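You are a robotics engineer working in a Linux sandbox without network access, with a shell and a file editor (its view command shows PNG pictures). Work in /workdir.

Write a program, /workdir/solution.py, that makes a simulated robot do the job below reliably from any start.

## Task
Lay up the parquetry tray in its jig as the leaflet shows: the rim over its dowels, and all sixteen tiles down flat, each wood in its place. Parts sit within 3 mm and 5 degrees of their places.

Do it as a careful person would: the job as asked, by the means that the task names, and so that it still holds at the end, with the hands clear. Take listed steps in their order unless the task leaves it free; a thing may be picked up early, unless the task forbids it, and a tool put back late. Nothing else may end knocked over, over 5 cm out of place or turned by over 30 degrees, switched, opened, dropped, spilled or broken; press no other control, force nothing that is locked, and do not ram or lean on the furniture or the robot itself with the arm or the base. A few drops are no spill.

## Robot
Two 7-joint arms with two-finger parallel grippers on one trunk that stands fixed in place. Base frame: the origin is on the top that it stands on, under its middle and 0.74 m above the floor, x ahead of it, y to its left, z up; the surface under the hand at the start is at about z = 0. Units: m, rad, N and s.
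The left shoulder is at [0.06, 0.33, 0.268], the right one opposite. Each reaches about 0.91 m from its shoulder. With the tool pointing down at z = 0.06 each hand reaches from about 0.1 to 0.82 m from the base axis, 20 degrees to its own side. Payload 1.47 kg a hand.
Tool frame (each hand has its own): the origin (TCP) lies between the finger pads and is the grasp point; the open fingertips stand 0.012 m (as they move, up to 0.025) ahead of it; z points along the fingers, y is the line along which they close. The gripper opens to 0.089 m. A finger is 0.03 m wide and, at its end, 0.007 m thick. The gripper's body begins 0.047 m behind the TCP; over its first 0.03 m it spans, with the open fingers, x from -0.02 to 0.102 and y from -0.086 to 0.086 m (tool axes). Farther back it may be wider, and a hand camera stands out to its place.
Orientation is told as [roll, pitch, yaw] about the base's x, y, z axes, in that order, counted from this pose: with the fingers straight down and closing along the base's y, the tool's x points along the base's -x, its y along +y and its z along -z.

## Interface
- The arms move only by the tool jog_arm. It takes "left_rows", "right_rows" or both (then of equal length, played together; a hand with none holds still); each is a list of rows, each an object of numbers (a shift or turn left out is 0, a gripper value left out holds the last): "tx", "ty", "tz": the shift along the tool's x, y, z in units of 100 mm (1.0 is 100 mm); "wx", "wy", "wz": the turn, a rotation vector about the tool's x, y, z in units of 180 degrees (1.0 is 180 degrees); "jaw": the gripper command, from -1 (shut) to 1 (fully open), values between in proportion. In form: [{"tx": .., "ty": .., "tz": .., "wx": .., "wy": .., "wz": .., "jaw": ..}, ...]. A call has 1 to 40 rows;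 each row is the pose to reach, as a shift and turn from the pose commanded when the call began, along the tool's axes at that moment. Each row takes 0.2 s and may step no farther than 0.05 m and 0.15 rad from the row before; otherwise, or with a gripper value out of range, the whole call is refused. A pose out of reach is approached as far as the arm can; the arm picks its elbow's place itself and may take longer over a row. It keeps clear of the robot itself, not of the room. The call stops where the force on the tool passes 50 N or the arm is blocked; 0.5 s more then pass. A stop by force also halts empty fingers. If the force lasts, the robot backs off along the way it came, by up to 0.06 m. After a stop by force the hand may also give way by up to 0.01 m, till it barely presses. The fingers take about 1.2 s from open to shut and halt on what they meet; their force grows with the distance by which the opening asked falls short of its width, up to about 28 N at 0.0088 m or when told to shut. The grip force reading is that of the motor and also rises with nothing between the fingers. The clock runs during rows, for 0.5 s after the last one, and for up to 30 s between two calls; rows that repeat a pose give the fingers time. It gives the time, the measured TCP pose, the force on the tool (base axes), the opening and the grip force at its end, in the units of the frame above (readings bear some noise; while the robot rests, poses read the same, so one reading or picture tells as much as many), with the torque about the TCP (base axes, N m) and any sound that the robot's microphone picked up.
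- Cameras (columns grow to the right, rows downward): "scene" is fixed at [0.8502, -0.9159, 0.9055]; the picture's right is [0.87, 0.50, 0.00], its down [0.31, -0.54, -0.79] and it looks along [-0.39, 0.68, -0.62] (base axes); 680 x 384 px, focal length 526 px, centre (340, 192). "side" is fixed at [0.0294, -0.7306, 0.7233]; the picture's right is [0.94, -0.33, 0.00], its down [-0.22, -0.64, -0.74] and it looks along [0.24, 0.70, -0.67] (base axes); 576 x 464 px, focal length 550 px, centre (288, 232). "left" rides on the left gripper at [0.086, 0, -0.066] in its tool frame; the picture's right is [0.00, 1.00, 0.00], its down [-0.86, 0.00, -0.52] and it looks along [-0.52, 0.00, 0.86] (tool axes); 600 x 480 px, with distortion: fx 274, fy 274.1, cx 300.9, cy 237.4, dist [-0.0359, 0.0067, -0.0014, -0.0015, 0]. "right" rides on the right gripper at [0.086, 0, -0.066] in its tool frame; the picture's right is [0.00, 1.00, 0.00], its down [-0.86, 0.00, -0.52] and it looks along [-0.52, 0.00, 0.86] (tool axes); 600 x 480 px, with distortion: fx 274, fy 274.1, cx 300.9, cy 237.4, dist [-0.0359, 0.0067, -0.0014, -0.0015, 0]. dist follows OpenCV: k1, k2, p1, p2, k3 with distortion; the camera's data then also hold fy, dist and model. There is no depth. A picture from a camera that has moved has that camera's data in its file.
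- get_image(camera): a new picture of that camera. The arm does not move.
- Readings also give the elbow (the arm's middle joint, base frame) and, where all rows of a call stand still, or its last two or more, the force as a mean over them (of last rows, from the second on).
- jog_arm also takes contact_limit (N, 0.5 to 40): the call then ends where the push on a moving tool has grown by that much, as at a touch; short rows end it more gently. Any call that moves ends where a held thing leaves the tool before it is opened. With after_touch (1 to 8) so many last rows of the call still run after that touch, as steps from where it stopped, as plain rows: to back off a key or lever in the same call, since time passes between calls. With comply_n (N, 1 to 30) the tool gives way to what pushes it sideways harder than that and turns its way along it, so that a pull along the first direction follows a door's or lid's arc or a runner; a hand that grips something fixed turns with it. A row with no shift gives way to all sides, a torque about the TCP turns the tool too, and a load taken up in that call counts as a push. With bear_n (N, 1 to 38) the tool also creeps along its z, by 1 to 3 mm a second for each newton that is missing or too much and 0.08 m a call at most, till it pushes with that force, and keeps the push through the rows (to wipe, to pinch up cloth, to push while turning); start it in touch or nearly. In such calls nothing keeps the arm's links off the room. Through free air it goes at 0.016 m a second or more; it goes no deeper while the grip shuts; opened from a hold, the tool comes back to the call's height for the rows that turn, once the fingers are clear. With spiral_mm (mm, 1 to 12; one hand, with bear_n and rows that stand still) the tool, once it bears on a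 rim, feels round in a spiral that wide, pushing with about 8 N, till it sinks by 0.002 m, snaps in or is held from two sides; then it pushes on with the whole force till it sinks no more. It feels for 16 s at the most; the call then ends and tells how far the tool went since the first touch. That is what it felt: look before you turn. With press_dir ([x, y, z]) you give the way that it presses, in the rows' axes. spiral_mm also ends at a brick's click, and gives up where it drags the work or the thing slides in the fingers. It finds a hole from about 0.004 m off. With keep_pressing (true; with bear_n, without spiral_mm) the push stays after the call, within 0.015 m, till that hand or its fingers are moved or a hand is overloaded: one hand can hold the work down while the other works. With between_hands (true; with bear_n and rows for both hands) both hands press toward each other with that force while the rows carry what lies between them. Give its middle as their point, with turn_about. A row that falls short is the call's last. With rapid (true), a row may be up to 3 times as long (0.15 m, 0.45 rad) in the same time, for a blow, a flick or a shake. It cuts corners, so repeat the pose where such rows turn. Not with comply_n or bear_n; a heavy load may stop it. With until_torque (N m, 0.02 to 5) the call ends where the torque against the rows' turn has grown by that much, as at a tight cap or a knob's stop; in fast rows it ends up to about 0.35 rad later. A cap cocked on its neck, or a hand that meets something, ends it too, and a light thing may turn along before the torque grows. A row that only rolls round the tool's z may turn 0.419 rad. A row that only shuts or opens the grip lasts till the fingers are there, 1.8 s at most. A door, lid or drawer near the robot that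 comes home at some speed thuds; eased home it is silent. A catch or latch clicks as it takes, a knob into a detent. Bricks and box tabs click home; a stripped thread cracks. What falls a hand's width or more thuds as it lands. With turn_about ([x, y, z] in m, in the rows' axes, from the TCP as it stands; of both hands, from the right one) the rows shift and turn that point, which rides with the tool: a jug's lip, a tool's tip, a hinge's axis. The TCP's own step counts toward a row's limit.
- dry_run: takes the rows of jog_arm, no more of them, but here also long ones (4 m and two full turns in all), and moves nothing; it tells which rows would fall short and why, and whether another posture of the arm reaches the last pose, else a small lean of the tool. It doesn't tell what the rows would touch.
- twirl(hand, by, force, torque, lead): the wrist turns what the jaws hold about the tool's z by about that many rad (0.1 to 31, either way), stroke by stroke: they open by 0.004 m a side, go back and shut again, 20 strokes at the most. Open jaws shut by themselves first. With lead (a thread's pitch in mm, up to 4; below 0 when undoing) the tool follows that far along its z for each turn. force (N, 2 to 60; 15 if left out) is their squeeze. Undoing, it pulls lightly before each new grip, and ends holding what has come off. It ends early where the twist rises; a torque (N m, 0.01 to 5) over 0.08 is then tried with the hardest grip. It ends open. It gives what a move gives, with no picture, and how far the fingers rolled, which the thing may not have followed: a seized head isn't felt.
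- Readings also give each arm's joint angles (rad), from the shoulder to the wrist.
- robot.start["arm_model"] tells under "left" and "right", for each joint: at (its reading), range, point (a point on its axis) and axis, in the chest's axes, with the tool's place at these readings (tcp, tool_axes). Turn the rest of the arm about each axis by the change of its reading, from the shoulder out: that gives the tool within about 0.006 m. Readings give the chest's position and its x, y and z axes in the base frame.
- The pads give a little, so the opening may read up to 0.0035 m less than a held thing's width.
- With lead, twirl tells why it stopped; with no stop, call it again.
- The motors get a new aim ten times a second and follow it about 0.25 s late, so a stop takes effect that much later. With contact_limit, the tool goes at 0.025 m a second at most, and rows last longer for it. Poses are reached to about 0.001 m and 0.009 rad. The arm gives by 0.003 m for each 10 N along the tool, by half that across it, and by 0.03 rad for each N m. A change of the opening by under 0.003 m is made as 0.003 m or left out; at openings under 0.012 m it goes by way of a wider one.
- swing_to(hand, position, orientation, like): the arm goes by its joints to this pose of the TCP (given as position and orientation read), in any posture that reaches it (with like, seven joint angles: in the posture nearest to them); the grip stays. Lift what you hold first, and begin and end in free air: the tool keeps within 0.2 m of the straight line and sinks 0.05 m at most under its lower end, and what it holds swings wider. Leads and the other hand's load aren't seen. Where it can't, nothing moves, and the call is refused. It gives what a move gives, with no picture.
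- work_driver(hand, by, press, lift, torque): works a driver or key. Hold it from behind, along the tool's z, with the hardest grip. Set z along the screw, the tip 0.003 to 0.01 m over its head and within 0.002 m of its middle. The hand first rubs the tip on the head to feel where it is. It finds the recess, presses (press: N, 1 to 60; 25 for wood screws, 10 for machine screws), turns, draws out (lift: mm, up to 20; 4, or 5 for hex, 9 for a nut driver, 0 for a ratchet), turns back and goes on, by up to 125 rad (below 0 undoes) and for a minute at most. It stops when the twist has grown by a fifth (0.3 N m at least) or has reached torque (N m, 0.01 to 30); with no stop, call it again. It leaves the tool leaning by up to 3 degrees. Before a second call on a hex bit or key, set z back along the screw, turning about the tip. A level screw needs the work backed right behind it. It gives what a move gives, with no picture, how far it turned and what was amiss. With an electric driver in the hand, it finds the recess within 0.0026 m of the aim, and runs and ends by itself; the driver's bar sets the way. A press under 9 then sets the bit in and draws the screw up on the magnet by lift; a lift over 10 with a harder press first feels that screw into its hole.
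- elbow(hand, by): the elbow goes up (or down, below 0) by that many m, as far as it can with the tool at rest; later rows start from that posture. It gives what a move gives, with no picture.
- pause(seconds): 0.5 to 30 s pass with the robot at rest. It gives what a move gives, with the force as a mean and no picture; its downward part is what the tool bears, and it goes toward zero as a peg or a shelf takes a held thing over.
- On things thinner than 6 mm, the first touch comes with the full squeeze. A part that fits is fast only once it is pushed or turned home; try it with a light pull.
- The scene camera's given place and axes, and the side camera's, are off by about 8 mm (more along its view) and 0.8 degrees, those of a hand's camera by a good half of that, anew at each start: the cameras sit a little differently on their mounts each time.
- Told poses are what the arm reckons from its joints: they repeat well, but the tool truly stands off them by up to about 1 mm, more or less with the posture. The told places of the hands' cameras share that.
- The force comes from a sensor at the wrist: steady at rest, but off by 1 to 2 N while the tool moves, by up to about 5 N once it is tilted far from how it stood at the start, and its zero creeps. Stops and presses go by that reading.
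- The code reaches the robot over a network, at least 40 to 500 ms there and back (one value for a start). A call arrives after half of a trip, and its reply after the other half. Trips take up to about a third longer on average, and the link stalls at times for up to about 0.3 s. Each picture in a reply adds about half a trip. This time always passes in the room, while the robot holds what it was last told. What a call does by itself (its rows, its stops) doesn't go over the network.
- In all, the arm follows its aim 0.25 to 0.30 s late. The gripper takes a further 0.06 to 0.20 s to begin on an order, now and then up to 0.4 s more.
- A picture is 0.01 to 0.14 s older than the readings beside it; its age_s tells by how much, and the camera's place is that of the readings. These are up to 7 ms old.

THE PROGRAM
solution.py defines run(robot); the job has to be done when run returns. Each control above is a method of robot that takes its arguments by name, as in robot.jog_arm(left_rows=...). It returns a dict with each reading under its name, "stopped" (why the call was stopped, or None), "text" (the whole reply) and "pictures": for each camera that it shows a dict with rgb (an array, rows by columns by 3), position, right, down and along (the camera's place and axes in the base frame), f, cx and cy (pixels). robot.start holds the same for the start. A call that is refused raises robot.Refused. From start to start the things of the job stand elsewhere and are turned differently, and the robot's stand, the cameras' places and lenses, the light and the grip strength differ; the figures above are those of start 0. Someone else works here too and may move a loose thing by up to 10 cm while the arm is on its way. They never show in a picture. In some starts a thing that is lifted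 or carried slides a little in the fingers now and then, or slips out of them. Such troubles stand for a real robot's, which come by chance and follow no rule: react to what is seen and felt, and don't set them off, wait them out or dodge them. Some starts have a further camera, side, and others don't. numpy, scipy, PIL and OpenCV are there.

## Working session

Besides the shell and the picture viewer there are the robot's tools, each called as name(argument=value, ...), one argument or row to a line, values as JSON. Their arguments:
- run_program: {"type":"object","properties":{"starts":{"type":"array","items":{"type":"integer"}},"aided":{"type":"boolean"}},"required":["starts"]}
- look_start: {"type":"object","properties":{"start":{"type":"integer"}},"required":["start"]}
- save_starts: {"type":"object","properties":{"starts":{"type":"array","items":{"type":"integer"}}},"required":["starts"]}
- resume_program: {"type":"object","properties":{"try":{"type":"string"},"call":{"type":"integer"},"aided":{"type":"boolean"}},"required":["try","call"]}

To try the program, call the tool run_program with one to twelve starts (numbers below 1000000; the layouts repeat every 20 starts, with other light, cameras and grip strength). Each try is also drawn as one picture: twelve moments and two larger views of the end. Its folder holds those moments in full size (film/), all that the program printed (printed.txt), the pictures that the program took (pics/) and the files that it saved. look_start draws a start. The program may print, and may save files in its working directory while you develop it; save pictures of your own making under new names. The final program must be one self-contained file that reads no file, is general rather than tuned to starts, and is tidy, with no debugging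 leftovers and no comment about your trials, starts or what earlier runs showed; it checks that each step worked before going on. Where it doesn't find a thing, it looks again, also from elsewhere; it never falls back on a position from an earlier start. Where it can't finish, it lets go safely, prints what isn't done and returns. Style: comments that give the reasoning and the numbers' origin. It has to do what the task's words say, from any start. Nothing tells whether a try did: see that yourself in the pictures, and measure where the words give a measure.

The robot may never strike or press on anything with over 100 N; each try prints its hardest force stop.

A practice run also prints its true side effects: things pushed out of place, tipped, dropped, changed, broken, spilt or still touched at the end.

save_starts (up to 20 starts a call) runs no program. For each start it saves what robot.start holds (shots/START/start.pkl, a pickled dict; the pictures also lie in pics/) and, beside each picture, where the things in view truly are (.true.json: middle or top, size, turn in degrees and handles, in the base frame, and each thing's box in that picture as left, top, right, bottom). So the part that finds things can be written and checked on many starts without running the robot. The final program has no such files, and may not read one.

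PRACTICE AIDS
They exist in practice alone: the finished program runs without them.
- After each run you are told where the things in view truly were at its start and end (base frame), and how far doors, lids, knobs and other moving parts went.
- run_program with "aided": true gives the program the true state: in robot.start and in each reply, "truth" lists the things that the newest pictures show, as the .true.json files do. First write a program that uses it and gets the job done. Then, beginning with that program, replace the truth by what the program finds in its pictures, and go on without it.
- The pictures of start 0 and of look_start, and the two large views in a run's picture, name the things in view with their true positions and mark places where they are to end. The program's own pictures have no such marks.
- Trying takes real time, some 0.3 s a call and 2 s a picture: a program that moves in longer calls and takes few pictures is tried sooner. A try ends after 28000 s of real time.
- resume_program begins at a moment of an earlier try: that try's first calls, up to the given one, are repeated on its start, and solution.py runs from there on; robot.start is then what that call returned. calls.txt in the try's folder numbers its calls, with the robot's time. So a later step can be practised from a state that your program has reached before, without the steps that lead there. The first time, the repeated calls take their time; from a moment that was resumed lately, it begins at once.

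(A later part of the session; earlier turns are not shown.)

```bash
cd /workdir && cat src/e_job.py | head -330
```

```text
# ------------------------------------------------------------------------------- the job

WIDTH = {'tile': TILE_WIDTH, 'rail': RIM_WIDTH, 'end': RIM_WIDTH}
HEIGHT = {'tile': TILE_HEIGHT, 'rail': RIM_HEIGHT, 'end': RIM_HEIGHT}
VIEW_Z = {'tile': TRAVEL_Z, 'rail': 0.17, 'end': 0.17}      # from where the whole part is in view
APPROACH_ROOM = 14 * MM     # how much wider than a part the fingers open to go round it
RELEASE_ROOM = 4 * MM       # and to let it go
FINGER = 7 * MM             # a fingertip's thickness
# How high over a part's lower face the fingertips hold it. A tile is held by its upper 6 mm, so
# that it can sink between its neighbours till the fingertips are 2.5 mm over them.
TIPS = {'tile': 8 * MM, 'rail': 8 * MM, 'end': 8 * MM}
RELEASE_HEIGHT = TILE_HEIGHT + 2.5 * MM - TIPS['tile']
# In a picture a wood's colour, over that of the table beside it (logarithms, red to blue).
WOODS = {'maple': (0.55, 0.4, 0.2), 'cherry': (0.45, -0.15, -0.7), 'walnut': (-0.2, -0.65, -0.95)}
LEAFLET_STRIP = box(0, 0.025, -LEAFLET_HALF, LEAFLET_HALF)


def grips_of(kind, leans=(0,)):
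    """(cost, tool pose on the part) for each way to hold it across two parallel faces.
    A leaning tool turns about the line along which it closes, and holds a tile lower down."""
    if kind == 'tile':
        spots = [(abs(along) / 0.01, along * np.cos(side), along * np.sin(side), side)
                 for side in (30 * DEG, -30 * DEG) for along in MM * np.array([0, 11, -11])]
    elif kind == 'rail':
        spots = [(abs(along) / 0.02, along, 0, 0) for along in MM * np.array([0, 25, -25, 55, -55])]
    else:
        spots = [(0, *leg_point(side, 62 * MM, RIM_WIDTH / 2), side * 120 * DEG)
                 for side in (1, -1)]
    grips = []
    for (cost, x, y, heading), flip, lean in itertools.product(spots, (0, np.pi), leans):
        tips = 2.5 * MM + 15 * MM * abs(np.sin(lean)) if lean else TIPS[kind]
        grips.append((cost + 3 * abs(lean),
                      flat(x, y, tips, heading + flip) @ nudge([0, 0, 0, 0, lean, 0])
                      @ frame((0, 0, tip_ahead(WIDTH[kind])), DOWN)))
    return grips


def hover(pose, height=TRAVEL_Z):
    return shifted(pose, z=max(height - pose[2, 3], 0))


def clearance(points, parts):
    return min((part.distance(points) for part in parts), default=np.inf)


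def tile_points(pose):
    corners = SHAPES['tile'][0].outline
    outline = np.vstack([np.linspace(a, b, 12, endpoint=False)
                         for a, b in zip(corners, np.roll(corners, -1, 0))] + [np.zeros((1, 2))])
    return apply(pose, np.c_[outline, np.full(len(outline), TILE_HEIGHT / 2)])


def overlap(a, b):
    """Whether two parts on the table would take up the same room."""
    return apart(a.pose, b.pose) < 0.25 and any(
        cv2.intersectConvexConvex(*(
            apply(part.pose, prism.start[prism.face_b[:, 2] > 0])[:, :2].astype(np.float32) / MM
            for part, prism in ((a, one), (b, other))))[0] > 300
        for one in a.prisms for other in b.prisms)


def wood_of(tile, view, others):
    """The wood whose colour a tile has, or None. Shade alters brightness more than hue."""
    colour = view.colour_of(tile, others)
    if colour is None:
        return None
    colour = np.log((colour + 4) / (view.arm.table + 4))
    tile.col = colour
    misses = {wood: np.linalg.norm(miss - 0.5 * miss.mean())
              for wood, miss in ((wood, colour - own) for wood, own in WOODS.items())}
    wood = min(misses, key=misses.get)
    return wood if misses[wood] < 0.5 else None


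class Job:
    def __init__(self, robot):
        self.robot = robot
        self.arms = [Arm(robot, 'left'), Arm(robot, 'right')]
        self.jig = self.leaflet = self.held = None
        self.jig_for = {}   # arm: the jig's pose by that arm's own reckoning
        self.loose = []     # the parts that lie about, as last seen
        self.laid = {}      # place: pose in the jig's frame
        self.bare = np.zeros(GRID.shape[:2], bool)      # where the table was last seen free

    # ---- what is where

    def tray(self):
        """The parts laid so far, in the base frame."""
        return [Part(place.kind, self.jig.pose @ pose, place.wood)
                for place, pose in self.laid.items()]

    def things(self, but=None):
        parts = [self.jig, self.leaflet] + self.tray() + self.loose
        return [part for part in parts if part is not None and part is not but]

    def survey_views(self, arm):
        """Three pictures from high up, from the arm's far side round to the other arm."""
        views = []
        for bearing in (65, 10, -45):
            self.go(arm, arm.at(arm.side * bearing * DEG, 0.3, 0.37, lean=-20 * DEG), FULL_GAP)
            views.append(arm.look())
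        return views

    def find_jig(self, views):
        plans = [footprints(view, BOARD_TOP) for view in views]
        plan = sum(plans) / np.maximum(sum(plan != 0 for plan in plans), 1)
        found = search(plan, [SHAPES['jig'][0].outline], np.arange(-90, 90, 2) * DEG, 0.55)
        if not found:
            raise Trouble('the jig is not to be seen')
        self.jig = Part('jig', found[0][1])
        yaws = yaw_of(self.jig.pose) + np.arange(-40, 41, 2) * DEG
        behind = box(0.025, 0.05, -0.3, 0.3)
        found = [pose for _, pose in search(plan, [LEAFLET_STRIP], yaws, 0.55, [behind])
                 if 0.17 < apply(inverse(self.jig.pose), pose[:3, 3])[0] < 0.45]
        if found:
            self.leaflet = Part('leaflet', found[0] @ flat(-12 * MM) @ ON_ITS_SIDE)

    def calibrate_camera(self, arm, far_views):
        views = []
        for twist, out, aside, height in ((-100, 0, 40, 0.17), (0, 30, 0, 0.12),
                                          (100, 0, -40, 0.17)):
            bearing, radius = arm.polar(self.jig.pose @ frame(axes=DOWN))[:2]
            self.go(arm, arm.at(bearing + aside * MM / radius, max(radius + out * MM, 0.21),
                                height, twist=twist * DEG))
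            views.append(arm.look())
        quality = calibrate(arm, self.jig, views + far_views)
        log('calibrated', arm.name, quality, twist_of(inverse(MOUNT) @ arm.mount) / MM,
            self.jig.pose[:2, 3] / MM, yaw_of(self.jig.pose) / MM)
        if quality < 0.6:
            raise Trouble(f'the {arm.name} camera could not be calibrated')
        self.jig_for[arm] = self.jig.pose

    def spot_parts(self, view, plans):
        """The loose parts that a picture shows."""
        matches = []
        for kind, yaws, ignored in (('end', np.arange(0, 360, 4), [HANDLE]),
                                    ('rail', np.arange(0, 180, 3), []),
                                    ('tile', np.arange(0, 180, 6), [])):
            if any(place.kind == kind and place not in self.laid for place in PLACES):
                outlines = [prism.outline for prism in SHAPES[kind]]
                matches += [(score, Part(kind, pose)) for score, pose in
                            search(plans[HEIGHT[kind]], outlines, yaws * DEG, 0.62, ignored)]
        parts = []
        for score, part in sorted(matches, key=lambda match: -match[0]):
            part.score = score
            if not any(overlap(part, other) for other in parts):
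                parts.append(part)
        others, seen = [self.jig] + self.tray() + parts, []
        for part in parts:
            # The outline hardly tells which way a rail's mitres face, nor just where it ends
            # if another lies in line with it; its edges do.
            starts = [flat(along * MM, yaw=turn) for along in (0, 8, -8, 16, -16)
                      for turn in (0, np.pi)] if part.kind == 'rail' else [flat()]
            fits = []
            for part.pose in [part.pose @ start for start in starts]:
                fits.append((fit([part], view, others), part.pose))
            quality, part.pose = max(fits, key=lambda result: result[0])
            part.range = np.linalg.norm(view.camera[:3, 3] - part.pose[:3, 3])
            part.wood = wood_of(part, view, others) if part.kind == 'tile' else None
            log("  look", part.wood or part.kind, part.pose[:2, 3] / MM, yaw_of(part.pose) / DEG,
                part.score, quality, getattr(part, 'col', ''))
            if quality > 0.72 and (part.wood or part.kind != 'tile'):
                seen.append(part)
        return seen

    def note(self, view):
        """Bring the list of loose parts up to date with what a picture shows."""
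        jig = paint([SHAPES['jig'][0].outline], self.jig.pose, GRID.shape[:2], CORNER, 3 * MM)
        plans = {height: footprints(view, height) * ~jig for height in set(HEIGHT.values())}
        known = abs(plans[TILE_HEIGHT]) > 0.5
        self.bare[known] = plans[TILE_HEIGHT][known] < 0
        seen = self.spot_parts(view, plans)
        for old in list(self.loose):
            twin = next((part for part in seen if part.kind == old.kind and overlap(part, old)),
                        None)
            if twin:
                seen.remove(twin)
                if twin.range < old.range or apart(twin.pose, old.pose) > 8 * MM:
                    vars(old).update(vars(twin))
                continue
            mask = paint([prism.outline for prism in old.prisms], old.pose, GRID.shape[:2], CORNER)
            if np.mean(plans[HEIGHT[old.kind]][mask] < -0.5) > 0.35:
                self.loose.remove(old)
        for part in seen:
            rivals = [old for old in self.loose if overlap(part, old)]
            if all(part.score > old.score for old in rivals):
                self.loose = [old for old in self.loose if old not in rivals] + [part]

    def prepare(self):
        for arm in self.arms:
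            arm.follow(arm.rise(0.35))
        for arm in self.arms:
            arm.swing_home()
        surveys = [self.survey_views(arm) for arm in self.arms]
        for arm, views in zip(self.arms, surveys):
            arm.table = table_colour(views)
        self.find_jig(surveys[0] + surveys[1])
        for arm, views in reversed(list(zip(self.arms, surveys))):
            self.calibrate_camera(arm, views)
        for view in surveys[0] + surveys[1]:
            self.note(view)
        log('loose', ''.join(sorted((part.wood or part.kind)[0] for part in self.loose)),
            self.leaflet and (self.leaflet.pose[:2, 3], round(yaw_of(self.leaflet.pose) / DEG)))

    def look_over(self, arm, pose):
        """Look at the surroundings of a spot from 0.3 m up, from two sides."""
        bearing, radius = arm.polar(pose @ frame(axes=DOWN))[:2]
        for twist in (-60 * DEG, 60 * DEG):
            self.go(arm, arm.at(bearing, np.clip(radius, 0.25, 0.6), 0.25, twist=twist), FULL_GAP)
            self.note(arm.look())

    # ---- moving about

    def route(self, arm, start, end, load=np.zeros((0, 3))):
        """Steps from one raised pose to another that keep clear of the leaflet, or None."""
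        points = np.vstack([hand_points(FULL_GAP), load])
        for radius in (None, 0.42, 0.3):
            poses = arm.arc(start, end, radius)
            if self.leaflet is None or all(self.leaflet.distance(apply(pose, points)) > 0
                                           for pose in poses):
                return poses
        return None

    def travel(self, arm, pose, gap=None, load=np.zeros((0, 3))):
        """Rise, and go over to a raised pose."""
        rise = arm.rise()
        way = self.route(arm, rise[-1] if rise else arm.aim, pose, load)
        if way is None:
            raise Trouble('the leaflet is in the way')
        if gap is not None:
            arm.follow(rise)
            rise = []
        arm.follow(rise + way, gap)

    def park(self, arm):
        if not arm.parked:
            self.travel(arm, arm.home())
            # Moves by the tool let the elbow wander sideways, which the third joint shows.
            if abs(arm.joints[2]) > 0.25:
                arm.swing_home()
            arm.parked = True

    def make_room_for(self, arm):
        for other in self.arms:
            if other is not arm:
                self.park(other)
        if arm in self.jig_for:
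            self.jig.pose = self.jig_for[arm]

    def go(self, arm, *where, **how):
        self.make_room_for(arm)
        self.travel(arm, *where, **how)

    def can_pass(self, arm, stations):
        """Whether the arm can visit these poses in turn, from above."""
        self.make_room_for(arm)
        poses, last = arm.rise(), hover(arm.aim)
        for station in stations:
            way = self.route(arm, last, hover(station))
            if way is None:
                return False
            poses += way[::-2][::-1] + [station, hover(station)]
            last = hover(station)
        return arm.reaches(poses)

    # ---- planning

    def entries(self, place):
        """(cost, grip, the part's pose) for each way to lower a part into its place."""
        rim = [part for part in self.tray() if part.kind != 'tile']
        fingers = hand_points(WIDTH[place.kind] + RELEASE_ROOM)
        found = []
        for (cost, grip), turn in itertools.product(
                grips_of(place.kind), (0, np.pi) if place.kind == 'tile' else (0,)):
            poses = [self.jig.pose @ shifted(pose, z=RELEASE_HEIGHT) @ flat(yaw=turn)
                     for pose in (place.entry, place.release)]
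            if place.kind != 'tile':
                found.append((cost, grip, self.jig.pose @ place.pose))
            elif clearance(np.vstack([apply(pose @ grip, fingers) for pose in poses]), rim) > MM:
                found.append((cost, grip, poses[0]))
        return found

    def grasp_effort(self, arm, part, grip):
        """How awkward it is to take a part that way; infinite where the hand has no room."""
        effort = arm.effort(part.pose @ grip) + 0.5 * arm.parked + (part is not self.wanted)
        if effort == np.inf:
            return effort
        fingers = apply(part.pose @ grip, hand_points(WIDTH[part.kind] + APPROACH_ROOM))
        room = clearance(fingers, self.things(but=part))
        if room < 2 * MM or fingers[:, 2].min() < 1.5 * MM:
            return np.inf
        return effort + max(6 * MM - room, 0) / (2 * MM)

    def first_reachable(self, options):
        """The cheapest (arm, part, grip, goal) of the options that the robot finds in reach."""
        refused = set()
        for cost, arm, part, grip, goal in sorted(options, key=lambda option: option[0]):
            stations = [part.pose @ grip, goal @ grip]
            keys = [(arm.name, station.round(3).tobytes()) for station in stations]
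            if cost == np.inf or len(refused) > 12:
                break
            if refused.intersection(keys):
                continue
            if self.can_pass(arm, stations):
                return arm, part, grip, goal
            refused.add(keys[1] if self.can_pass(arm, stations[:1]) else keys[0])
        return None

    def plan_direct(self, parts, entries):
        return self.first_reachable([
            (cost + arm.effort(goal @ grip) + self.grasp_effort(arm, part, grip),
             arm, part, grip, goal)
            for arm in self.arms for cost, grip, goal in entries
            if arm.effort(goal @ grip) < np.inf for part in parts])

    def free_spots(self, part):
        """Poses on the bare table that leave the fingers room round the part."""
        bare = self.bare.copy()
        for other in self.loose:
            bare &= ~paint([prism.outline for prism in other.prisms], other.pose, bare.shape,
                           CORNER)
        room = cv2.distanceTransform(bare.astype(np.uint8), cv2.DIST_L2, 3) * CELL
        corners = np.vstack([prism.start for prism in part.prisms])
        spots = []
        for (x, y, _), yaw in itertools.product(GRID[::16, ::16][room[::16, ::16] > 0.04],
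                                                np.arange(0, 360, 45) * DEG):
            pose = flat(x, y, 0, yaw)
            outline = np.vstack([apply(pose, corners * share) for share in (0.5, 1)])
            rows, columns = np.round((outline[:, :2] - CORNER) / CELL).astype(int).T
            if (x > 0.15 and 0.1 < abs(y) < 0.7 and x < 0.6
```

```bash
cd /workdir && cat src/e_job.py | tail -n +331; cat tl.sh lg.sh ed.py mkres.py off.py sp.py; ls runs
```

```text
                    and room[rows, columns].min() > 0.022):
                spots.append(pose)
        return spots

    def plan_detour(self, parts, entries):
        """A way to move one of the parts to a free spot from which it can be laid.
        The tool may lean for that, which takes it nearer to the arm's own base."""
        grips = grips_of(parts[0].kind, np.arange(-35, 36, 5) * DEG)
        grasps = [(cost + self.grasp_effort(arm, part, grip), arm, part, grip)
                  for arm in self.arms for part in parts for cost, grip in grips]
        grasps = sorted((grasp for grasp in grasps if grasp[0] < np.inf), key=lambda g: g[0])
        ends = [(arm, grip, cost + arm.effort(goal @ grip))
                for arm in self.arms for cost, grip, goal in entries]
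        ends = sorted(ends, key=lambda end: end[2])[:6]
        spots = [(min(cost + arm.effort(spot @ grip) for arm, grip, cost in ends), spot)
                 for spot in self.free_spots(parts[0])]
        spots = [(cost, spot) for cost, spot in spots if cost < np.inf]
        options = []
        for effort, arm, part, grip in grasps[:24]:
            hand = hand_points(WIDTH[part.kind] + APPROACH_ROOM)
            ranked = sorted(((cost + arm.effort(spot @ grip) + 3 * apart(spot, part.pose), spot)
                             for cost, spot in spots), key=lambda option: option[0])
            options += itertools.islice(
                ((effort + cost, arm, part, grip, spot) for cost, spot in ranked[:30]
                 if clearance(apply(spot @ grip, hand), self.things(but=part)) > 4 * MM), 3)
        return self.first_reachable(options)

    # ---- steps

    def fetch(self, place):
        """Take up a part for the place; return the arm, the part, its grip and its goal."""
        self.wanted = None
        for _ in range(8):
            parts = [part for part in self.loose
                     if (part.kind, part.wood) == (place.kind, place.wood)]
            if not parts:
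                raise Trouble('no part for it is to be seen')
            direct = self.plan_direct(parts, self.entries(place))
            plan = direct or self.plan_detour(parts, self.entries(place))
            if plan is None:
                raise Trouble('no part for it can be reached')
            if self.pick(*plan[:3]):
                if direct:
                    return plan
                log('detour', plan[3][:2, 3] / MM, np.arccos(-plan[2][2, 2]) / DEG)
                self.set_aside(*plan)
        raise Trouble('no part for it could be taken up')

    def pick(self, arm, part, grip):
        """Look at the part from close by, and grip it if it lies where it was expected."""
        self.wanted, width = part, WIDTH[part.kind]
        expected = part.pose @ grip
        self.go(arm, hover(expected, VIEW_Z[part.kind]), width + APPROACH_ROOM)
        part.range = np.inf
        self.note(arm.look())
        target = part.pose @ grip
        log('hover', arm.name, part.wood or part.kind, part.pose[:2, 3] / MM, part.range,
            twist_of(inverse(expected) @ target) / MM)
        if part.range == np.inf:
            self.loose = [other for other in self.loose if other is not part]
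            self.look_over(arm, part.pose)
            return False
        if (np.linalg.norm(twist_of(inverse(expected) @ target) * (1, 1, 1, .05, .05, .05)) > 7 * MM
                or self.grasp_effort(arm, part, grip) == np.inf):
            return False
        arm.follow(arm.line(shifted(target, z=HEIGHT[part.kind] + 4 * MM)))
        if arm.feel(target):
            raise Trouble('the fingers met something on the way down')
        arm.set_gap(width - 10 * MM if part.kind == 'tile' else 0)
        log('gripped', arm.gap / MM, twist_of(inverse(target) @ arm.pose)[:3] / MM, arm.force)
        if not width - 4.5 * MM < arm.gap < width + 2 * MM:
            arm.set_gap(width + APPROACH_ROOM)
            raise Trouble('the fingers did not close on the part')
        self.loose.remove(part)
        self.held = arm, part, grip, part.pose
        return True

    def sight_jig(self, view, held):
        """The jig's pose as this picture has it, which takes out the posture's own error."""
        jig = Part('jig', self.jig.pose)
        quality = fit([jig], view, self.tray() + [held],
                      (1 * MM, 1 * MM, FIXED, FIXED, FIXED, 3e-3), (4, 3, 2, 2))
        log('jig', quality, twist_of(inverse(self.jig.pose) @ jig.pose)[[0, 1, 5]] / MM)
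        return jig.pose

    def carry(self, arm, part, grip, goal):
        """Bring the part over its goal; return a picture, and how it truly sits in the fingers."""
        load = apply(inverse(grip), np.vstack([prism.start for prism in part.prisms]))
        self.go(arm, hover(goal @ grip), load=load)
        view, fits = arm.look(), []
        for spread in ((2 * MM, 0.3 * MM, 0.1 * MM, 1e-3, 1e-3, 5e-3),
                       (3 * MM, 0.3 * MM, 3 * MM, 0.01, 0.1, 5e-3)):
            part.pose = arm.pose @ inverse(grip)
            fits.append((fit([part], view, (), spread, (8, 6, 4, 3, 2, 2), arm.pose), part.pose))
            log('in hand', fits[-1][0], twist_of(inverse(arm.pose) @ part.pose @ grip) / MM)
        quality, part.pose = fits[1] if fits[1][0] > fits[0][0] + 0.1 else fits[0]
        if quality < 0.5:
            raise Trouble('the part is not in the fingers as it should be')
        return view, inverse(part.pose) @ arm.pose

    def set_aside(self, arm, part, grip, spot):
        _, grip = self.carry(arm, part, grip, spot)
        arm.follow(arm.line(shifted(spot @ grip, z=RIM_HEIGHT + 4 * MM)))
        arm.feel(shifted(spot @ grip, z=-1.5 * MM))
        arm.set_gap(WIDTH[part.kind] + APPROACH_ROOM)
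        self.held = None
        arm.follow(arm.rise())
        part.pose, part.range = spot, np.inf
        self.loose.append(part)

    def lower(self, arm, target, slack, beyond=0.0):
        """Lower what is held to within `slack` of the target. Where it lands on an edge
        instead, feel round for the way in."""
        arm.feel(shifted(target, z=-beyond), 6)
        log('down', arm.touched, (arm.pose[:3, 3] - target[:3, 3]) / MM, arm.force)
        for _ in range(3):
            height = arm.pose[2, 3] - target[2, 3]
            if height < slack:
                return
            arm.jog([arm.aim] * 3, bear_n=6, spiral_mm=3)
            log('spiral', (arm.pose[:3, 3] - target[:3, 3]) / MM, arm.force)
            if arm.pose[2, 3] - target[2, 3] > max(height - 2 * MM, slack):
                break
        raise Trouble('it does not go down')

    def seat_rim(self, arm, place, seated):
        """Lower a rail or an end over its dowels."""
        arm.follow(arm.line(shifted(seated, z=RIM_HEIGHT + 4 * MM)))
        self.lower(arm, seated, 5 * MM, 2 * MM)
        arm.set_gap(RIM_WIDTH + APPROACH_ROOM)
        self.held = None
        arm.follow(arm.rise())
        view = arm.look()
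        part = Part(place.kind, self.jig.pose @ place.pose)
        quality = fit([part], view, self.tray(), windows=(3, 2, 2))
        log('rim seen', quality, twist_of(inverse(self.jig.pose @ place.pose) @ part.pose) / MM)
        self.laid[place] = place.pose

    def close_gap(self, arm, gap, way):
        """Move the held tile up to a wall. The play of the rim and of the tiles laid so far
        adds up to 2 mm, and the arm gives by 1 mm before it feels the wall."""
        way, start = self.jig.pose[:3, :3] @ way, arm.pose
        arm.feel(shifted(arm.aim, *((gap + 3.5 * MM) * way)), 3, 2 * MM)
        log('close', arm.touched, gap / MM, (arm.pose - start)[:3, 3] @ way / (way @ way) / MM, arm.force)
        if not arm.touched:
            arm.follow([shifted(arm.aim, *(-1 * MM * way))])
        return way

    def insert(self, arm, place, entry):
        """Sink a held tile between its neighbours, close the gaps and let it go."""
        arm.follow(arm.line(shifted(entry, z=RIM_HEIGHT - RELEASE_HEIGHT + 4 * MM)))
        for how, gap, way in place.gaps:
            if how == 'guide':
                if arm.feel(shifted(entry, z=TILE_HEIGHT - RELEASE_HEIGHT + 4 * MM)):
                    raise Trouble('the tile met the rim')
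                way = self.close_gap(arm, gap, way)
                arm.follow([shifted(arm.aim, *(-0.7 * MM * way))])
                entry = shifted(arm.aim, z=entry[2, 3] - arm.aim[2, 3])
        self.lower(arm, entry, 2.5 * MM)
        if arm.pose[2, 3] < entry[2, 3] - 1.5 * MM:
            arm.follow([shifted(arm.aim, z=1.5 * MM)])
        for how, gap, way in place.gaps:
            if how == 'open':
                self.close_gap(arm, gap, way)
        arm.set_gap(TILE_WIDTH + RELEASE_ROOM)
        self.held = None

    def pushers(self, tile, way):
        """(cost, pose) for ways to set the shut fingers behind a tile that is to go that way."""
        found = []
        for normal in tile.prisms[0].normals[:4] @ tile.pose[:3, :3].T:
            facing = -normal @ unit(way)
            if facing < 0.45:
                continue
            # Pushed on the line through its middle, the tile doesn't turn.
            spot = tile.pose[:3, 3] - unit(way) * (TILE_WIDTH / 2 + FINGER + 3 * MM) / facing
            spot += (unit(way) / facing + normal) * FINGER
            along = np.cross(UP, normal)
            for aside, side in itertools.product(MM * np.array([0, 6, -6, 12, -12]), (1, -1)):
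                pose = flat(*(spot + aside * along + (8.5 * MM + tip_ahead(0)) * UP),
                            np.arctan2(side * along[1], side * along[0])) @ frame(axes=DOWN)
                found.append((abs(aside) / 0.006 + 3 * (1 - facing), pose))
        return found

    def push(self, tile, way):
        """Push a tile along the floor with the outside of the shut fingers, till it is home."""
        options = [(cost + arm.effort(pose) + 2 * arm.parked
                    + abs(wrap(yaw_of(pose) - yaw_of(arm.aim))) / 2, arm, pose)
                   for cost, pose in self.pushers(tile, way) for arm in self.arms]
        travel = way + 3 * MM * unit(way)
        for cost, arm, start in sorted(options, key=lambda option: option[0]):
            points = np.vstack([apply(shifted(start, *(share * travel)), hand_points(0))
                                for share in (0, 0.5, 1)])
            if (cost < np.inf and clearance(points, self.things(but=tile)) > 1 * MM
                    and self.can_pass(arm, [start])):
                break
        else:
            raise Trouble('there is no room to push the tile')
        above = shifted(start, z=9 * MM)
        if apart(arm.aim, above) < 0.05 and abs(wrap(yaw_of(above) - yaw_of(arm.aim))) < 0.1:
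            arm.follow(arm.rise(above[2, 3] + 13 * MM))
            arm.follow(arm.line(shifted(above, z=13 * MM)), 0)
        else:
            self.go(arm, hover(above), 0)
        if arm.gap > 3 * MM:
            arm.set_gap(0)
        arm.follow(arm.line(above))
        if arm.feel(start):
            raise Trouble('the fingers met something on the way down')
        arm.feel(shifted(start, *(travel + 6 * MM * unit(way))), TOUCH, 3 * MM)
        log('pushed', arm.touched, ((arm.pose - start)[:3, 3] - travel) @ unit(way) / MM, arm.force)
        arm.follow([shifted(arm.aim, *(-3 * MM * unit(way)))])
        return arm

    def inspect(self, arm, pose):
        """A picture from straight over a pose, as nearly as the arm's reach allows."""
        spots = [flat(*pose[:2, 3], TRAVEL_Z, yaw_of(arm.aim)) @ frame((-back, 0, 0), DOWN)
                 for back in (0.045, 0.02, 0)]
        self.go(arm, next((spot for spot in spots if arm.effort(spot) < 3), hover(arm.aim)))
        return arm.look()

    def lay(self, place):
        log('==', place)
        arm, part, grip, goal = self.fetch(place)
        view, grip = self.carry(arm, part, grip, goal)
        entry = self.jig.pose @ shifted(place.entry, z=RELEASE_HEIGHT)
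        if place.kind != 'tile':
            # An end meets the rails' mitres before its dowels, so it keeps a little outside.
            seated = place.pose @ flat(0.3 * MM * (place.kind == 'end'))
            return self.seat_rim(arm, place, self.sight_jig(view, part) @ seated @ grip)
        self.insert(arm, place, frame(entry[:3, 3], goal[:3, :3]) @ grip)
        pose = place.release
        for _ in range(3):
            if any(place.walls @ (place.pose - pose)[:3, 3] > 2 * MM):
                way = self.jig.pose[:3, :3] @ (place.pose - pose)[:3, 3]
                arm = self.push(Part('tile', self.jig.pose @ pose), way)
            view = self.inspect(arm, self.jig.pose @ place.pose)
            tile = Part('tile', self.jig.pose @ place.pose)
            quality = fit([tile], view, self.tray(), windows=(6, 4, 3, 2, 2))
            pose = inverse(self.jig.pose) @ tile.pose
            log('tile seen', quality, (pose - place.pose)[:2, 3] / MM,
                wrap(yaw_of(pose) - yaw_of(place.pose)) / DEG, wood_of(tile, view, self.tray()))
            if quality < 0.5:
                raise Trouble('the tile is not where it should be')
            if all(place.walls @ (place.pose - pose)[:3, 3] < 2 * MM):
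                break
        self.laid[place] = place.pose

    def recover(self):
        if self.held:
            arm, part = self.held[:2]
            if abs(arm.gap - WIDTH[part.kind]) < 4 * MM:
                return self.set_aside(*self.held)
        self.held = None
        for arm in self.arms:
            if not arm.parked:
                arm.set_gap(min(arm.gap + APPROACH_ROOM, FULL_GAP))
                self.look_over(arm, arm.pose)
                return

    def run(self):
        self.prepare()
        for place in PLACES[len(self.laid):]:
            for _ in range(2):
                try:
                    self.lay(place)
                    break
                except Trouble as trouble:
                    log('TROUBLE', trouble)
                    self.recover()
            else:
                break
        for arm in self.arms:
            self.park(arm)


def run(robot):
    Job(robot).run()
#!/bin/bash
# one line per placement
./lg.sh $1 $2 $3 $4 | grep -vE ' PIC |calibrated| dry | jig [0-9]' | sed -E 's/^ ?([0-9]+) [0-9.]+ == (...)[a-z]* [a-z]+ at (\(.*\)).*/@\1 \2\3/; s/^ ?[0-9]+ [0-9.]+ //; s/hover (.)[a-z]+ [a-z]+ (\[[^]]*\]).*/\1\2/; s/gripped.*//; s/in hand ([0-9.]+) \[([^ ]+) [^ ]+ ([^ ]+) [^ ]+ ([^ ]+) .*/h\1 \2 \3 \4/; s/down (T|F)[a-z]+ \[[^ ]+ [^ ]+ ([^ ]+)\].*/d\1\2/; s/close (T|F)[a-z]+ ([0-9]+)\.00 ([^ ]+).*/c\1\2:\3/; s/pushed (T|F)[a-z]+ ([^ ]+).*/p\1\2/; s/(tile|rim) seen/S/; s/STOPPED stopped in row [0-9]+ \([a-z]+ hand\): (.{0,22}).*/STOP \1/' | paste -sd' ' | sed 's/ \?@/\n/g; s/  */ /g'
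#!/bin/bash
# lg.sh run start [from-call] [to-call]
grep -v "  look" /workdir/runs/$1_start$2/log.txt | grep -E '^ *[0-9]+ +[0-9.]+ ' | awk -v a=${3:-0} -v b=${4:-99999} '$1>=a && $1<=b' | sed -E 's/ +/ /g; s/\[ /[/g; s/ \]/]/g; s/hand would fall short//; s/\(1 is at the shoulder\)//' | cut -c1-${W:-150} | grep -vE "${X:-^$}"
def sub(f,a,b,n=1):
    f='/workdir/src/'+f; s=open(f).read(); assert s.count(a)>=1,('missing',a[:60]); assert n==0 or s.count(a)==n,('count',s.count(a),a[:60]); open(f,'w').write(s.replace(a,b))
def between(f,a,b,new):
    f='/workdir/src/'+f; s=open(f).read(); assert s.count(a)==1,('count',s.count(a),a[:60]); i=s.index(a); j=s.index(b,i+len(a)) if b else len(s); open(f,'w').write(s[:i]+new+s[j:])
# mkres.py run start call  -> src/x_state.py : state at the last picture up to that call
import sys,pickle,base64,zlib,numpy as np
from rec import load
r,s,c=sys.argv[1],sys.argv[2],int(sys.argv[3])
S=[x for x in load(r,s,'snap') if x['n']<=c]; last=S[-1]; nxt=[x for x in load(r,s,'snap') if x['n']>c]
st=dict(last); st['arms']={x['arm']:(x['mount'],x['table']) for x in load(r,s,'snap')}
if nxt and len(sys.argv)>4: st['laid']=nxt[0]['laid']
st['model']=load(r,s)[0][2].get('arm_model') or pickle.load(open(f'shots/{int(s)%20}/start.pkl','rb'))['arm_model']
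b=base64.b64encode(zlib.compress(pickle.dumps(st))).decode()
open('src/x_state.py','w').write(f'''
import pickle as _p, base64 as _b, zlib as _z
_ST = _p.loads(_z.decompress(_b.b64decode("{b}")))
_ainit = Arm.__init__
def _arm_init(s, robot, name):
    robot.start.setdefault('arm_model', _ST['model']); _ainit(s, robot, name)
Arm.__init__ = _arm_init
def _prepare(self):
    for a in self.arms: a.mount, a.table = _ST['arms'][a.name]; a.parked = apart(a.pose, a.home()) < 0.01
    self.jig = Part('jig', _ST['jig']); self.leaflet = None if _ST['leaflet'] is None else Part('leaflet', _ST['leaflet'])
    self.laid = {{PLACES[k]: p for k, p in _ST['laid'].items()}}; self.loose = [Part(*x) for x in _ST['loose']]
    for p in self.loose: p.range, p.score = 0.3, 0.8
    if 'bare' in _ST: self.bare = np.unpackbits(_ST['bare']).reshape(self.bare.shape).astype(bool)
Job.prepare = _prepare
''')
print(last['n'],len(st['laid']),len(st['loose']))
# offline helpers: views(run,start) -> list of (snap, View)
import pickle,glob,json,sys,os,time
exec(open('/workdir/solution.py').read().split('# ---- dev shim')[0])
def log(*a): pass
from rec import load
from mont import mont
np.set_printoptions(precision=2,suppress=True,linewidth=200)
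class _A: pass
def getview(r,s,n):
    sn=load(r,s,'snap'); sn=sn[n-1 if n>0 else n]; F=sorted(f for f in glob.glob(f'/workdir/runs/{r}_start{s}/pics/*.png') if '/000_' not in f)
    f=F[n-1 if n>0 else n]; p=json.load(open(f[:-4]+'.json')); p['rgb']=cv2.imread(f)[...,::-1]
    a=_A(); a.pose,a.gap,a.mount,a.table,a.name=sn['pose'],sn['gap'],sn['mount'],sn['table'],sn['arm']
    v=View(p,a); v.raw=p['rgb']
    j=Job.__new__(Job); j.jig=sn['jig'] is not None and Part('jig',sn['jig']) or None; j.leaflet=Part('leaflet',sn['leaflet']) if sn['leaflet'] is not None else None
    j.laid={PLACES[k]:p for k,p in sn['laid'].items()}; j.loose=[Part(*x) for x in sn['loose']]; j.bare=np.zeros(GRID.shape[:2],bool); j.wanted=None
    for p in j.loose: p.range=0.3; p.score=0.8
    return j,v
def draw(v,parts,others,k=2,window=3):
    im=cv2.resize(v.raw[:420,:,::-1],None,fx=k,fy=k,interpolation=cv2.INTER_CUBIC)
    for p in parts:
        pts,sl,e,w=v.edge_errors(p,others,window)
        if not len(pts): continue
        for px,ee,ww in zip(v.project(pts),e,w):
            c=(255,0,0) if ww==0 else (0,200,0) if abs(ee)<0.6 else (0,255,255) if abs(ee)<1.2 else (0,0,255)
            cv2.circle(im,tuple(((px+.5)*k*16-8).astype(int)),24,c,-1,cv2.LINE_AA,4)
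    return im
# sp.py run start cols scale pic numbers...  (program pictures by order, 1-based)
import sys,glob,cv2
from mont import mont
r,s,c,sc=sys.argv[1:5]; F=sorted(f for f in glob.glob(f'/workdir/runs/{r}_start{s}/pics/*.png') if '/000_' not in f)
N=[int(x) for x in sys.argv[5:]]
mont([cv2.imread(F[n-1 if n>0 else n])[:420] for n in N],'/workdir/pics/a.png',int(c),scale=float(sc),labels=[str(n) for n in N])
002_start4
003_start4
004_start0
004_start14
004_start4
004_start6
005_start4
006_start4
007_start0
007_start4
007_start7
008_start0
008_start7
009_start4
010_start0
010_start4
011_start4
012_start0
012_start1
012_start2
012_start3
012_start4
012_start5
013_start1
013_start3
013_start5
013_start7
013_start8
013_start9
```

```bash
cd /workdir && for s in 1 3; do echo "--- $s"; ./tl.sh 013 $s | cut -c1-330; done
```

```text
--- 1
loose cccceemmmmmmrrwwwwww (array([0.53, -0.03]), -2)
33 rim(96, 0) l[482.36 93.36] l[481.73 94.87] l[482.32 93.23] h0.81 -0.26 -0.12 -0.28 h0.99 0.05 -1.05 0.31 dT0.85 S 0.93 [-0.28 0.03 0. 0. -0. -5.64]
55 rim(-96, 0) l[482.21 -94.13] h0.81 0.18 -0.13 0.07 h0.97 0.5 -1.07 1.72 dT0.47 S 0.93 [0.12 0.07 0. 0. 0. 5.28]
68 rim(0, 146) l[291.6 484.64] h0.71 0.06 -0.08 -0.12 h0.95 0.98 -0.94 -8.65 dT0.75 S 0.88 [1.05 -0.24 -0. -0. 0. -8.57]
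81 rim(0, -146) r[269.12 -517.69] h0.82 -0.72 -0.08 -0.1 h0.97 -0.25 -0.48 -14.99 dT25.18 spiral [-0.22 0.94 -0.22] [-3.3 1.1 8.8] S 0.94 [0.43 -0.18 -0. 0. -0. 7.34]
97 map(-65, 62) r[383.11 -230.37] h0.68 -0.52 -0.05 -0.29 h0.95 0.73 0.04 -29.94 dF-0.92 cF3:5.66 pT3.62 S 0.68 [-2.52 0.91] -0.48 maple
119 map(-22, 88) r[386.08 -333.68] h0.89 -0.69 0.02 -0.01 h0.89 -0.61 0.19 -7.7 dF-0.62 cF3:5.22 cT7:8.40 S 1.00 [-1.28 0.32] 0.76 maple
135 wal(22, 88) r[544.12 -340.7] h0.91 0.06 0.03 0.12 h0.93 -0.25 0.2 9.3 dF-0.84 cT3:3.98 cT3:3.33 S 0.90 [-1.45 1.23] 0.68 walnut
150 wal(65, 62) r[307.06 -241.78] h0.70 -0.79 -0.03 -0.05 h0.93 -0.29 -0.04 -18.04 cT3:2.53 dF0.03 pF4.23 S 0.95 [0.67 1.75] 0.57 cherry
175 map(-65, 12) r[306.57 242.3] h0.70 -1.4 0.05 0.31 h0.93 -2.3 2.61 -32.78 dF0.21 cF3:5.14 cF3:6.24 S 0.97 [-0.81 0.96] -0.80 maple
192 che(0, 50) r[465.28 -241.08] h0.62 -0.61 -0.03 -0.1 h0.90 -0.04 0.6 -30.02 dF-0.01 cT3:3.67 cT7:8.58 S 0.95 [-0.29 1.61] -0.94 cherry
207 wal(-22, 12) r[306.59 -333.67] h0.82 0.59 0.03 0.08 h0.88 -0.56 1.72 -17.91 dF0.17 cT3:4.45 cT3:3.38 S 0.98 [-1.18 2.11] -0.17 walnut
226 map(22, 12) l[465.11 242.05] TROUBLE the fingers did not close on the part
242 map(22, 12) l[385.98 333.45] h0.78 -0.65 0.02 0.08 h0.92 -0.74 1.14 -22.72 dF0.63 cF3:6.39 cF7:9.79 S 0.88 [-0.78 1.63] -0.48 maple
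259 wal(65, 12) l[387.77 241.63] h0.95 -0.78 0.02 -0.06 h1.00 -0.65 0.36 -14.57 cT3:3.64 dF0.08 cF3:5.11 S 1.00 [-0.68 3.33] -0.35 walnut
277 che(43, -25) l[306.87 335.33] h0.68 -0.49 0.02 0.07 h0.90 -1.1 1.87 -30.42 dF-0.31 cF3:6.00 cT7:9.42 S 0.78 [0.72 1.63] 0.40 cherry
293 che(-43, -25) TROUBLE no part for it can be reached
342 che(-43, -25) TROUBLE no part for it can be reached
--- 3
loose cccceemmmmmmrrwwwwww (array([0.52, -0.12]), 0)
33 rim(96, 0) r[485.65 -210.27] h0.96 -0.34 -0.07 0.11 h0.99 -0.07 -0.6 4.47 dT0.16 S 0.91 [0.57 0.52 0. 0. 0. 3.82]
50 rim(-96, 0) r[490.83 -14.85] h0.89 -0.5 -0.14 -0.22 h0.99 -0.09 -1. 1.13 dF-0.47 S 0.93 [-0.73 -0.1 -0. 0. 0. 1.79]
63 rim(0, 146) r[305.73 -619.13] h0.95 -0.04 0.1 -0.18 h0.93 -0.06 0.23 -1.38 dT25.5 STOP it sank and bears agai spiral [0.85 -0.01 0.2] [1.3 -0.5 0.7] S 0.88 [0.43 0.97 -0. -0. -0. 8.8]
78 rim(0, -146) l[338.59 425.78] h0.75 1.01 -0.22 0.15 h0.91 0.97 -0.67 0.45 dF0.17 S 0.91 [0.15 -0.64 -0. -0. -0. -2.1]
96 map(-65, 62) l[385.95 233.91] h0.76 0.01 0.01 -0.06 h0.93 0.38 0.17 -18.47 dF0.33 cT3:3.83 pT3.50 S 1.00 [-1.83 0.9] -0.58 maple
119 map(-22, 88) l[479.67 135.93] h0.68 -0.98 -0.04 -0.18 h0.85 -0.41 -1.77 27.2 dF-0.32 cT3:5.59 cT7:8.14 S 0.73 [-1.76 1.07] 0.12 maple
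134 wal(22, 88) l[507.94 245.82] h0.70 -0.32 0.03 0.21 h0.88 -0.5 -0.96 32.77 dF-0.63 cT3:3.46 cT3:3.97 S 0.88 [-2.44 1.2] 0.02 walnut
149 wal(65, 62) l[385.8 141.8] h0.89 -0.72 0.04 0.02 h0.89 -0.86 0.43 -4.33 cT3:3.77 dF-0.35 pF3.89 S 1.00 [0.06 -0.18] 0.44 walnut
172 map(-65, 12) l[312.77 126.8] h0.84 -0.23 0.06 -0.07 h0.84 -0.61 1.56 -33.43 dF-0.46 cT3:4.17 cT3:5.11 S 1.00 [-1.82 0.51] -0.85 maple
188 che(0, 50) l[288.86 259.28] h0.65 0.03 -0.02 -0.07 h0.83 -0.12 1.14 -39.3 dF-0.35 cT3:4.57 cF7:9.87 S 0.94 [-1.19 0.44] -0.84 cherry
205 wal(-22, 12) r[121.07 123.1] h0.97 -0.11 0.03 0.17 h0.98 -0.84 0.58 6.14 dF0.16 cT3:4.94 cT3:4.42 S 0.80 [-1.86 3.47] 0.08 walnut
221 map(22, 12) r[385.46 -438.46] h0.69 -1.37 0.01 -0.03 h0.97 -2. 2.02 -33.6 dF-0.19 cT3:4.84 cT7:8.49 S 1.00 [-2.11 0.52] -0.03 maple
236 wal(65, 12) r[539.75 -409.78] h0.91 -0.51 0.02 -0.01 h0.91 -0.58 0.26 -3.82 cT3:3.21 dF-0.12 cF3:5.72 S 0.97 [-2.19 2.88] 0.88 walnut TROUBLE there is no room to push the tile
259 wal(65, 12) r[311.34 -463.29] h0.82 -0.47 0. -0.07 h0.82 -0.44 0.12 -6.53 cT3:2.84 dT5.39 spiral [-1.45 -1.63 5.29] [1.7 0.3 3.8] TROUBLE it does not go down h0.89 -0.77 0.03 0.02 h0.84 -1.07 0.33 2.59
```

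```bash
cd /workdir && for s in 5 8; do echo "--- $s"; ./tl.sh 013 $s | cut -c1-330; done; for s in 7 9; do echo "--- $s"; ./tl.sh 013 $s | cut -c1-400; done
```

```text
--- 5
loose cccceemmmmmmrrwwwwww (array([0.53, -0.05]), 2)
32 rim(96, 0) l[483.81 -1.81] h0.97 0.9 -0.11 -0.3 h0.98 1.03 -0.45 -1.4 dT-0.09 S 0.86 [-0.37 0.08 -0. -0. -0. 4.09]
46 rim(-96, 0) r[479.52 -198.16] h0.84 0.15 -0.16 0.41 h1.00 0.36 -0.88 -1.44 dT0.38 S 0.87 [-0.11 0.27 -0. -0. -0. 0.94]
62 rim(0, 146) r[314.01 -597.73] h0.80 -0.53 -0.19 0.4 h0.89 -0.56 -0.74 -4.78 dT-0.11 S 0.88 [-0.18 -0.65 0. 0. 0. -4.03]
76 rim(0, -146) l[336.76 383.66] h0.92 -0.97 -0.11 0.08 h0.97 -0.15 -0.93 -20. dT-0.29 S 0.96 [0.43 -0.23 -0. -0. -0. -2.95]
94 map(-65, 62) l[465.46 141.76] l[465.64 141.36] h0.95 0.91 0. -0.02 h0.95 0.92 0.05 -4.81 dF0.29 cT3:4.95 pF3.86 S 1.00 [0.4 -0.67] -1.63 maple
124 map(-22, 88) l[311.84 117.02] h0.78 -1.19 -0.02 -0.08 h0.97 -0.79 -1.85 32.23 dF-0.33 cT3:5.17 cT7:7.19 S 0.76 [-1.63 1.87] 0.22 maple
139 wal(22, 88) l[465.23 234.12] h0.70 -1.1 0.03 0.18 h0.65 -1.53 -0. 16.51 dF0.06 cT3:4.07 cT3:4.10 S 0.86 [-1.1 0.58] 1.27 walnut
154 wal(65, 62) l[385.54 141.86] h1.00 -0.77 0.03 -0.06 h0.91 -1.18 0.7 -9.9 cT3:3.94 dF0.36 pT3.07 S 1.00 [0.83 0.74] 1.03 walnut
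177 map(-65, 12) l[386.21 233.57] h0.95 -0.5 -0. -0.09 h0.98 -0.45 0.14 -11.35 dF0.7 cT3:5.00 cF3:5.63 S 0.97 [-1.18 0.76] -0.88 maple
194 che(0, 50) l[273.79 227.66] h0.68 -0.17 0.03 0.11 h0.85 1.68 -1.44 -61.06 dF-0.07 cT3:5.19 cT7:9.08 S 0.84 [0.12 0.53] -0.42 cherry
209 wal(-22, 12) l[137.02 82.75] h0.72 -0.33 0.01 -0. h1.00 -0.07 0.7 -23.37 dF-0.41 cF3:5.21 cT3:3.20 S 0.98 [-0.88 0.97] 0.73 walnut
225 map(22, 12) r[386.43 -433.87] h0.77 -0.46 0.02 0.2 h0.91 -0.73 1.57 -33.24 dF-0.21 cT3:4.59 cT7:6.58 S 1.00 [-0.94 -1.44] -0.00 maple
242 wal(65, 12) r[576.26 -382.71] h0.85 -0.48 0. -0.02 h0.85 -0.36 0.62 -20.22 cT3:3.34 dF-0.81 cF3:5.54 S 1.00 [-1.38 2.64] 0.34 walnut
260 che(43, -25) r[465.03 -341.2] h0.76 0.25 0.03 0.12 h0.76 0.84 0.32 -15.87 dF-0.04 cT3:5.33 cF7:9.96 S 0.90 [-0.05 2.28] 0.04 cherry
276 che(-43, -25) r[295.2 -320.88] h0.69 -0.09 0.03 0.18 h0.88 -0.29 1.55 -28.32 dF-0.36 cT3:4.78 cT7:9.11 S 0.83 [-0.32 2.01] -0.76 cherry
291 wal(-65, -62) r[307.12 -433.75] h0.88 -0.79 0.01 0.15 h0.90 -0.85 -0.71 18.06 cT3:3.98 dF0.18 pT3.92 S 0.75 [-0.94 -0.] -0.71 walnut
315 map(65, -62) r[385.42 -341.69] h0.76 0.19 0.01 0.08 h0.93 0.23 0.87 -19.37 cT3:4.85 dF-0.38 pT3.49 S 0.83 [1.68 0.] 0.28 maple
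338 che(0, -100) TROUBLE no part for it is to be seen
343 che(0, -100) TROUBLE no part for it is to be seen
--- 8
loose cccceemmmmmmrrwwwwww (array([0.53, -0.11]), -2)
33 rim(96, 0) l[476.57 -4.51] h0.97 0.86 -0.12 -0.05 h0.98 1.03 -0.53 2.08 dT0.02 S 0.81 [-0.4 0.08 -0. -0. 0. 7.2]
47 rim(-96, 0) r[480.2 -208.37] h0.97 -0.05 -0.03 -0.43 h0.97 -0.01 -0.09 -2.11 dT0.12 S 0.91 [-0.82 -0.41 0. 0. 0. -4.01]
63 rim(0, 146) r[240.44 -591.02] h0.87 0.13 -0.21 0.4 h0.93 -0.02 -0.49 3.46 dT25.5 STOP it sank and bears agai spiral [-0.32 -0.51 -0.1] [0.6 1.1 -0.1] S 0.93 [-0.21 0.47 0. -0. -0. -2.7]
79 rim(0, -146) l[296.31 381.17] h0.82 0.2 -0.03 -0.07 h0.97 0.5 -0.21 -13.62 dT0.31 S 0.90 [0.52 0.23 0. 0. 0. -7.]
94 map(-65, 62) l[464.74 141.62] h0.89 0.04 0. -0.1 h0.91 0.37 0.14 -18.27 dF0.19 cT3:3.33 pT3.68 S 1.00 [-0.47 1.5] -0.30 maple
117 map(-22, 88) l[306.59 128.81] h0.75 -0.65 0.02 0.2 h0.95 -0.63 -1.54 35.81 dF-0.05 cT3:5.27 cT7:8.40 S 0.90 [-1.65 0.81] 0.58 maple
132 wal(22, 88) l[483.76 247.4] h0.76 0.02 0.04 0.24 h0.71 -0.21 -0.46 19.71 dF-0.14 cT3:3.81 cT3:5.04 S 0.90 [-2.04 1.44] 0.71 walnut
147 wal(65, 62) l[385.77 141.94] h0.91 -0.41 0.06 0.01 h0.89 -0.77 0.55 -2.19 cT3:3.21 dF-0.47 pT3.04 S 1.00 [0.91 0.4] 0.36 walnut
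170 map(-65, 12) l[385.77 233.59] h0.51 1.43 0.02 -0.02 h0.89 1.35 2.56 -72.63 dF0.24 cT3:3.99 cT3:5.89 S 1.00 [-1.03 1.52] -0.44 maple
186 che(0, 50) l[279.65 233.46] h0.76 -0.43 -0.01 -0.06 h0.86 -0.03 0.74 -41.2 dF-0.79 cT3:4.88 cF7:10.20 S 0.92 [-0.55 1.35] -1.15 cherry
202 wal(-22, 12) l[183.74 111.05] h0.95 -0.49 -0. -0.04 h0.87 -1.74 1.23 -10.02 dF0.19 cT3:4.00 cT3:3.29 S 0.94 [-1.32 1.69] 0.86 walnut
217 map(22, 12) r[385.34 -434.13] TROUBLE the fingers did not close on the part
233 map(22, 12) r[424.38 -524.37] h0.68 -0.35 -0. 0.06 h0.86 -0.86 1.58 -31.85 dF-0.72 cT3:4.37 cT7:7.88 S 1.00 [-1.68 0.91] 0.24 maple
248 wal(65, 12) r[474.15 -449.74] h0.84 0.2 0.06 0.01 h0.91 0.09 0.51 -7.34 cT3:3.16 dF-0.26 cT3:5.28 S 1.00 [-2.13 2.36] 0.57 walnut TROUBLE there is no room to push the tile
270 wal(65, 12) r[306.15 -434.38] h0.70 2.11 0.04 0.15 h0.80 0.66 2.21 -18.84 cF3:6.05 dT8.05 spiral [-7.37 3.01 7.25] [-1.4 -3. 8.6] TROUBLE it does not go down h0.63 1.49 0.04 0.03 h0.93 1.15 3.48 -85.11
--- 7
loose cccceemmmmmmrrwwwwww (array([0.53, -0.03]), -2)
33 rim(96, 0) l[464.86 79.44] h0.80 0.71 -0.11 0.29 h0.98 0.89 -0.82 -2.86 dT0.42 S 0.92 [-0.5 0.18 0. -0. -0. 1.52]
47 rim(-96, 0) l[486.06 -110.34] STOP the held thing left th TROUBLE stopped in row 7 (left hand): the held thing left the tool; the commanded pose is now the measured one
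59 rim(-96, 0) TROUBLE no part for it is to be seen
--- 9
loose cccceemmmmmmrrwwwwww (array([0.54, 0.02]), 0)
32 rim(96, 0) TROUBLE no part for it can be reached
37 rim(96, 0) l[459.54 106.11] l[459.45 106.24] h0.78 -0.48 0.02 -0.03 h0.97 -0.04 -0.06 -24.29 dT0.56 S 0.97 [-0.29 -0.09 -0. -0. 0. -5.11]
54 rim(-96, 0) TROUBLE no part for it can be reached
59 rim(-96, 0) TROUBLE no part for it can be reached
```

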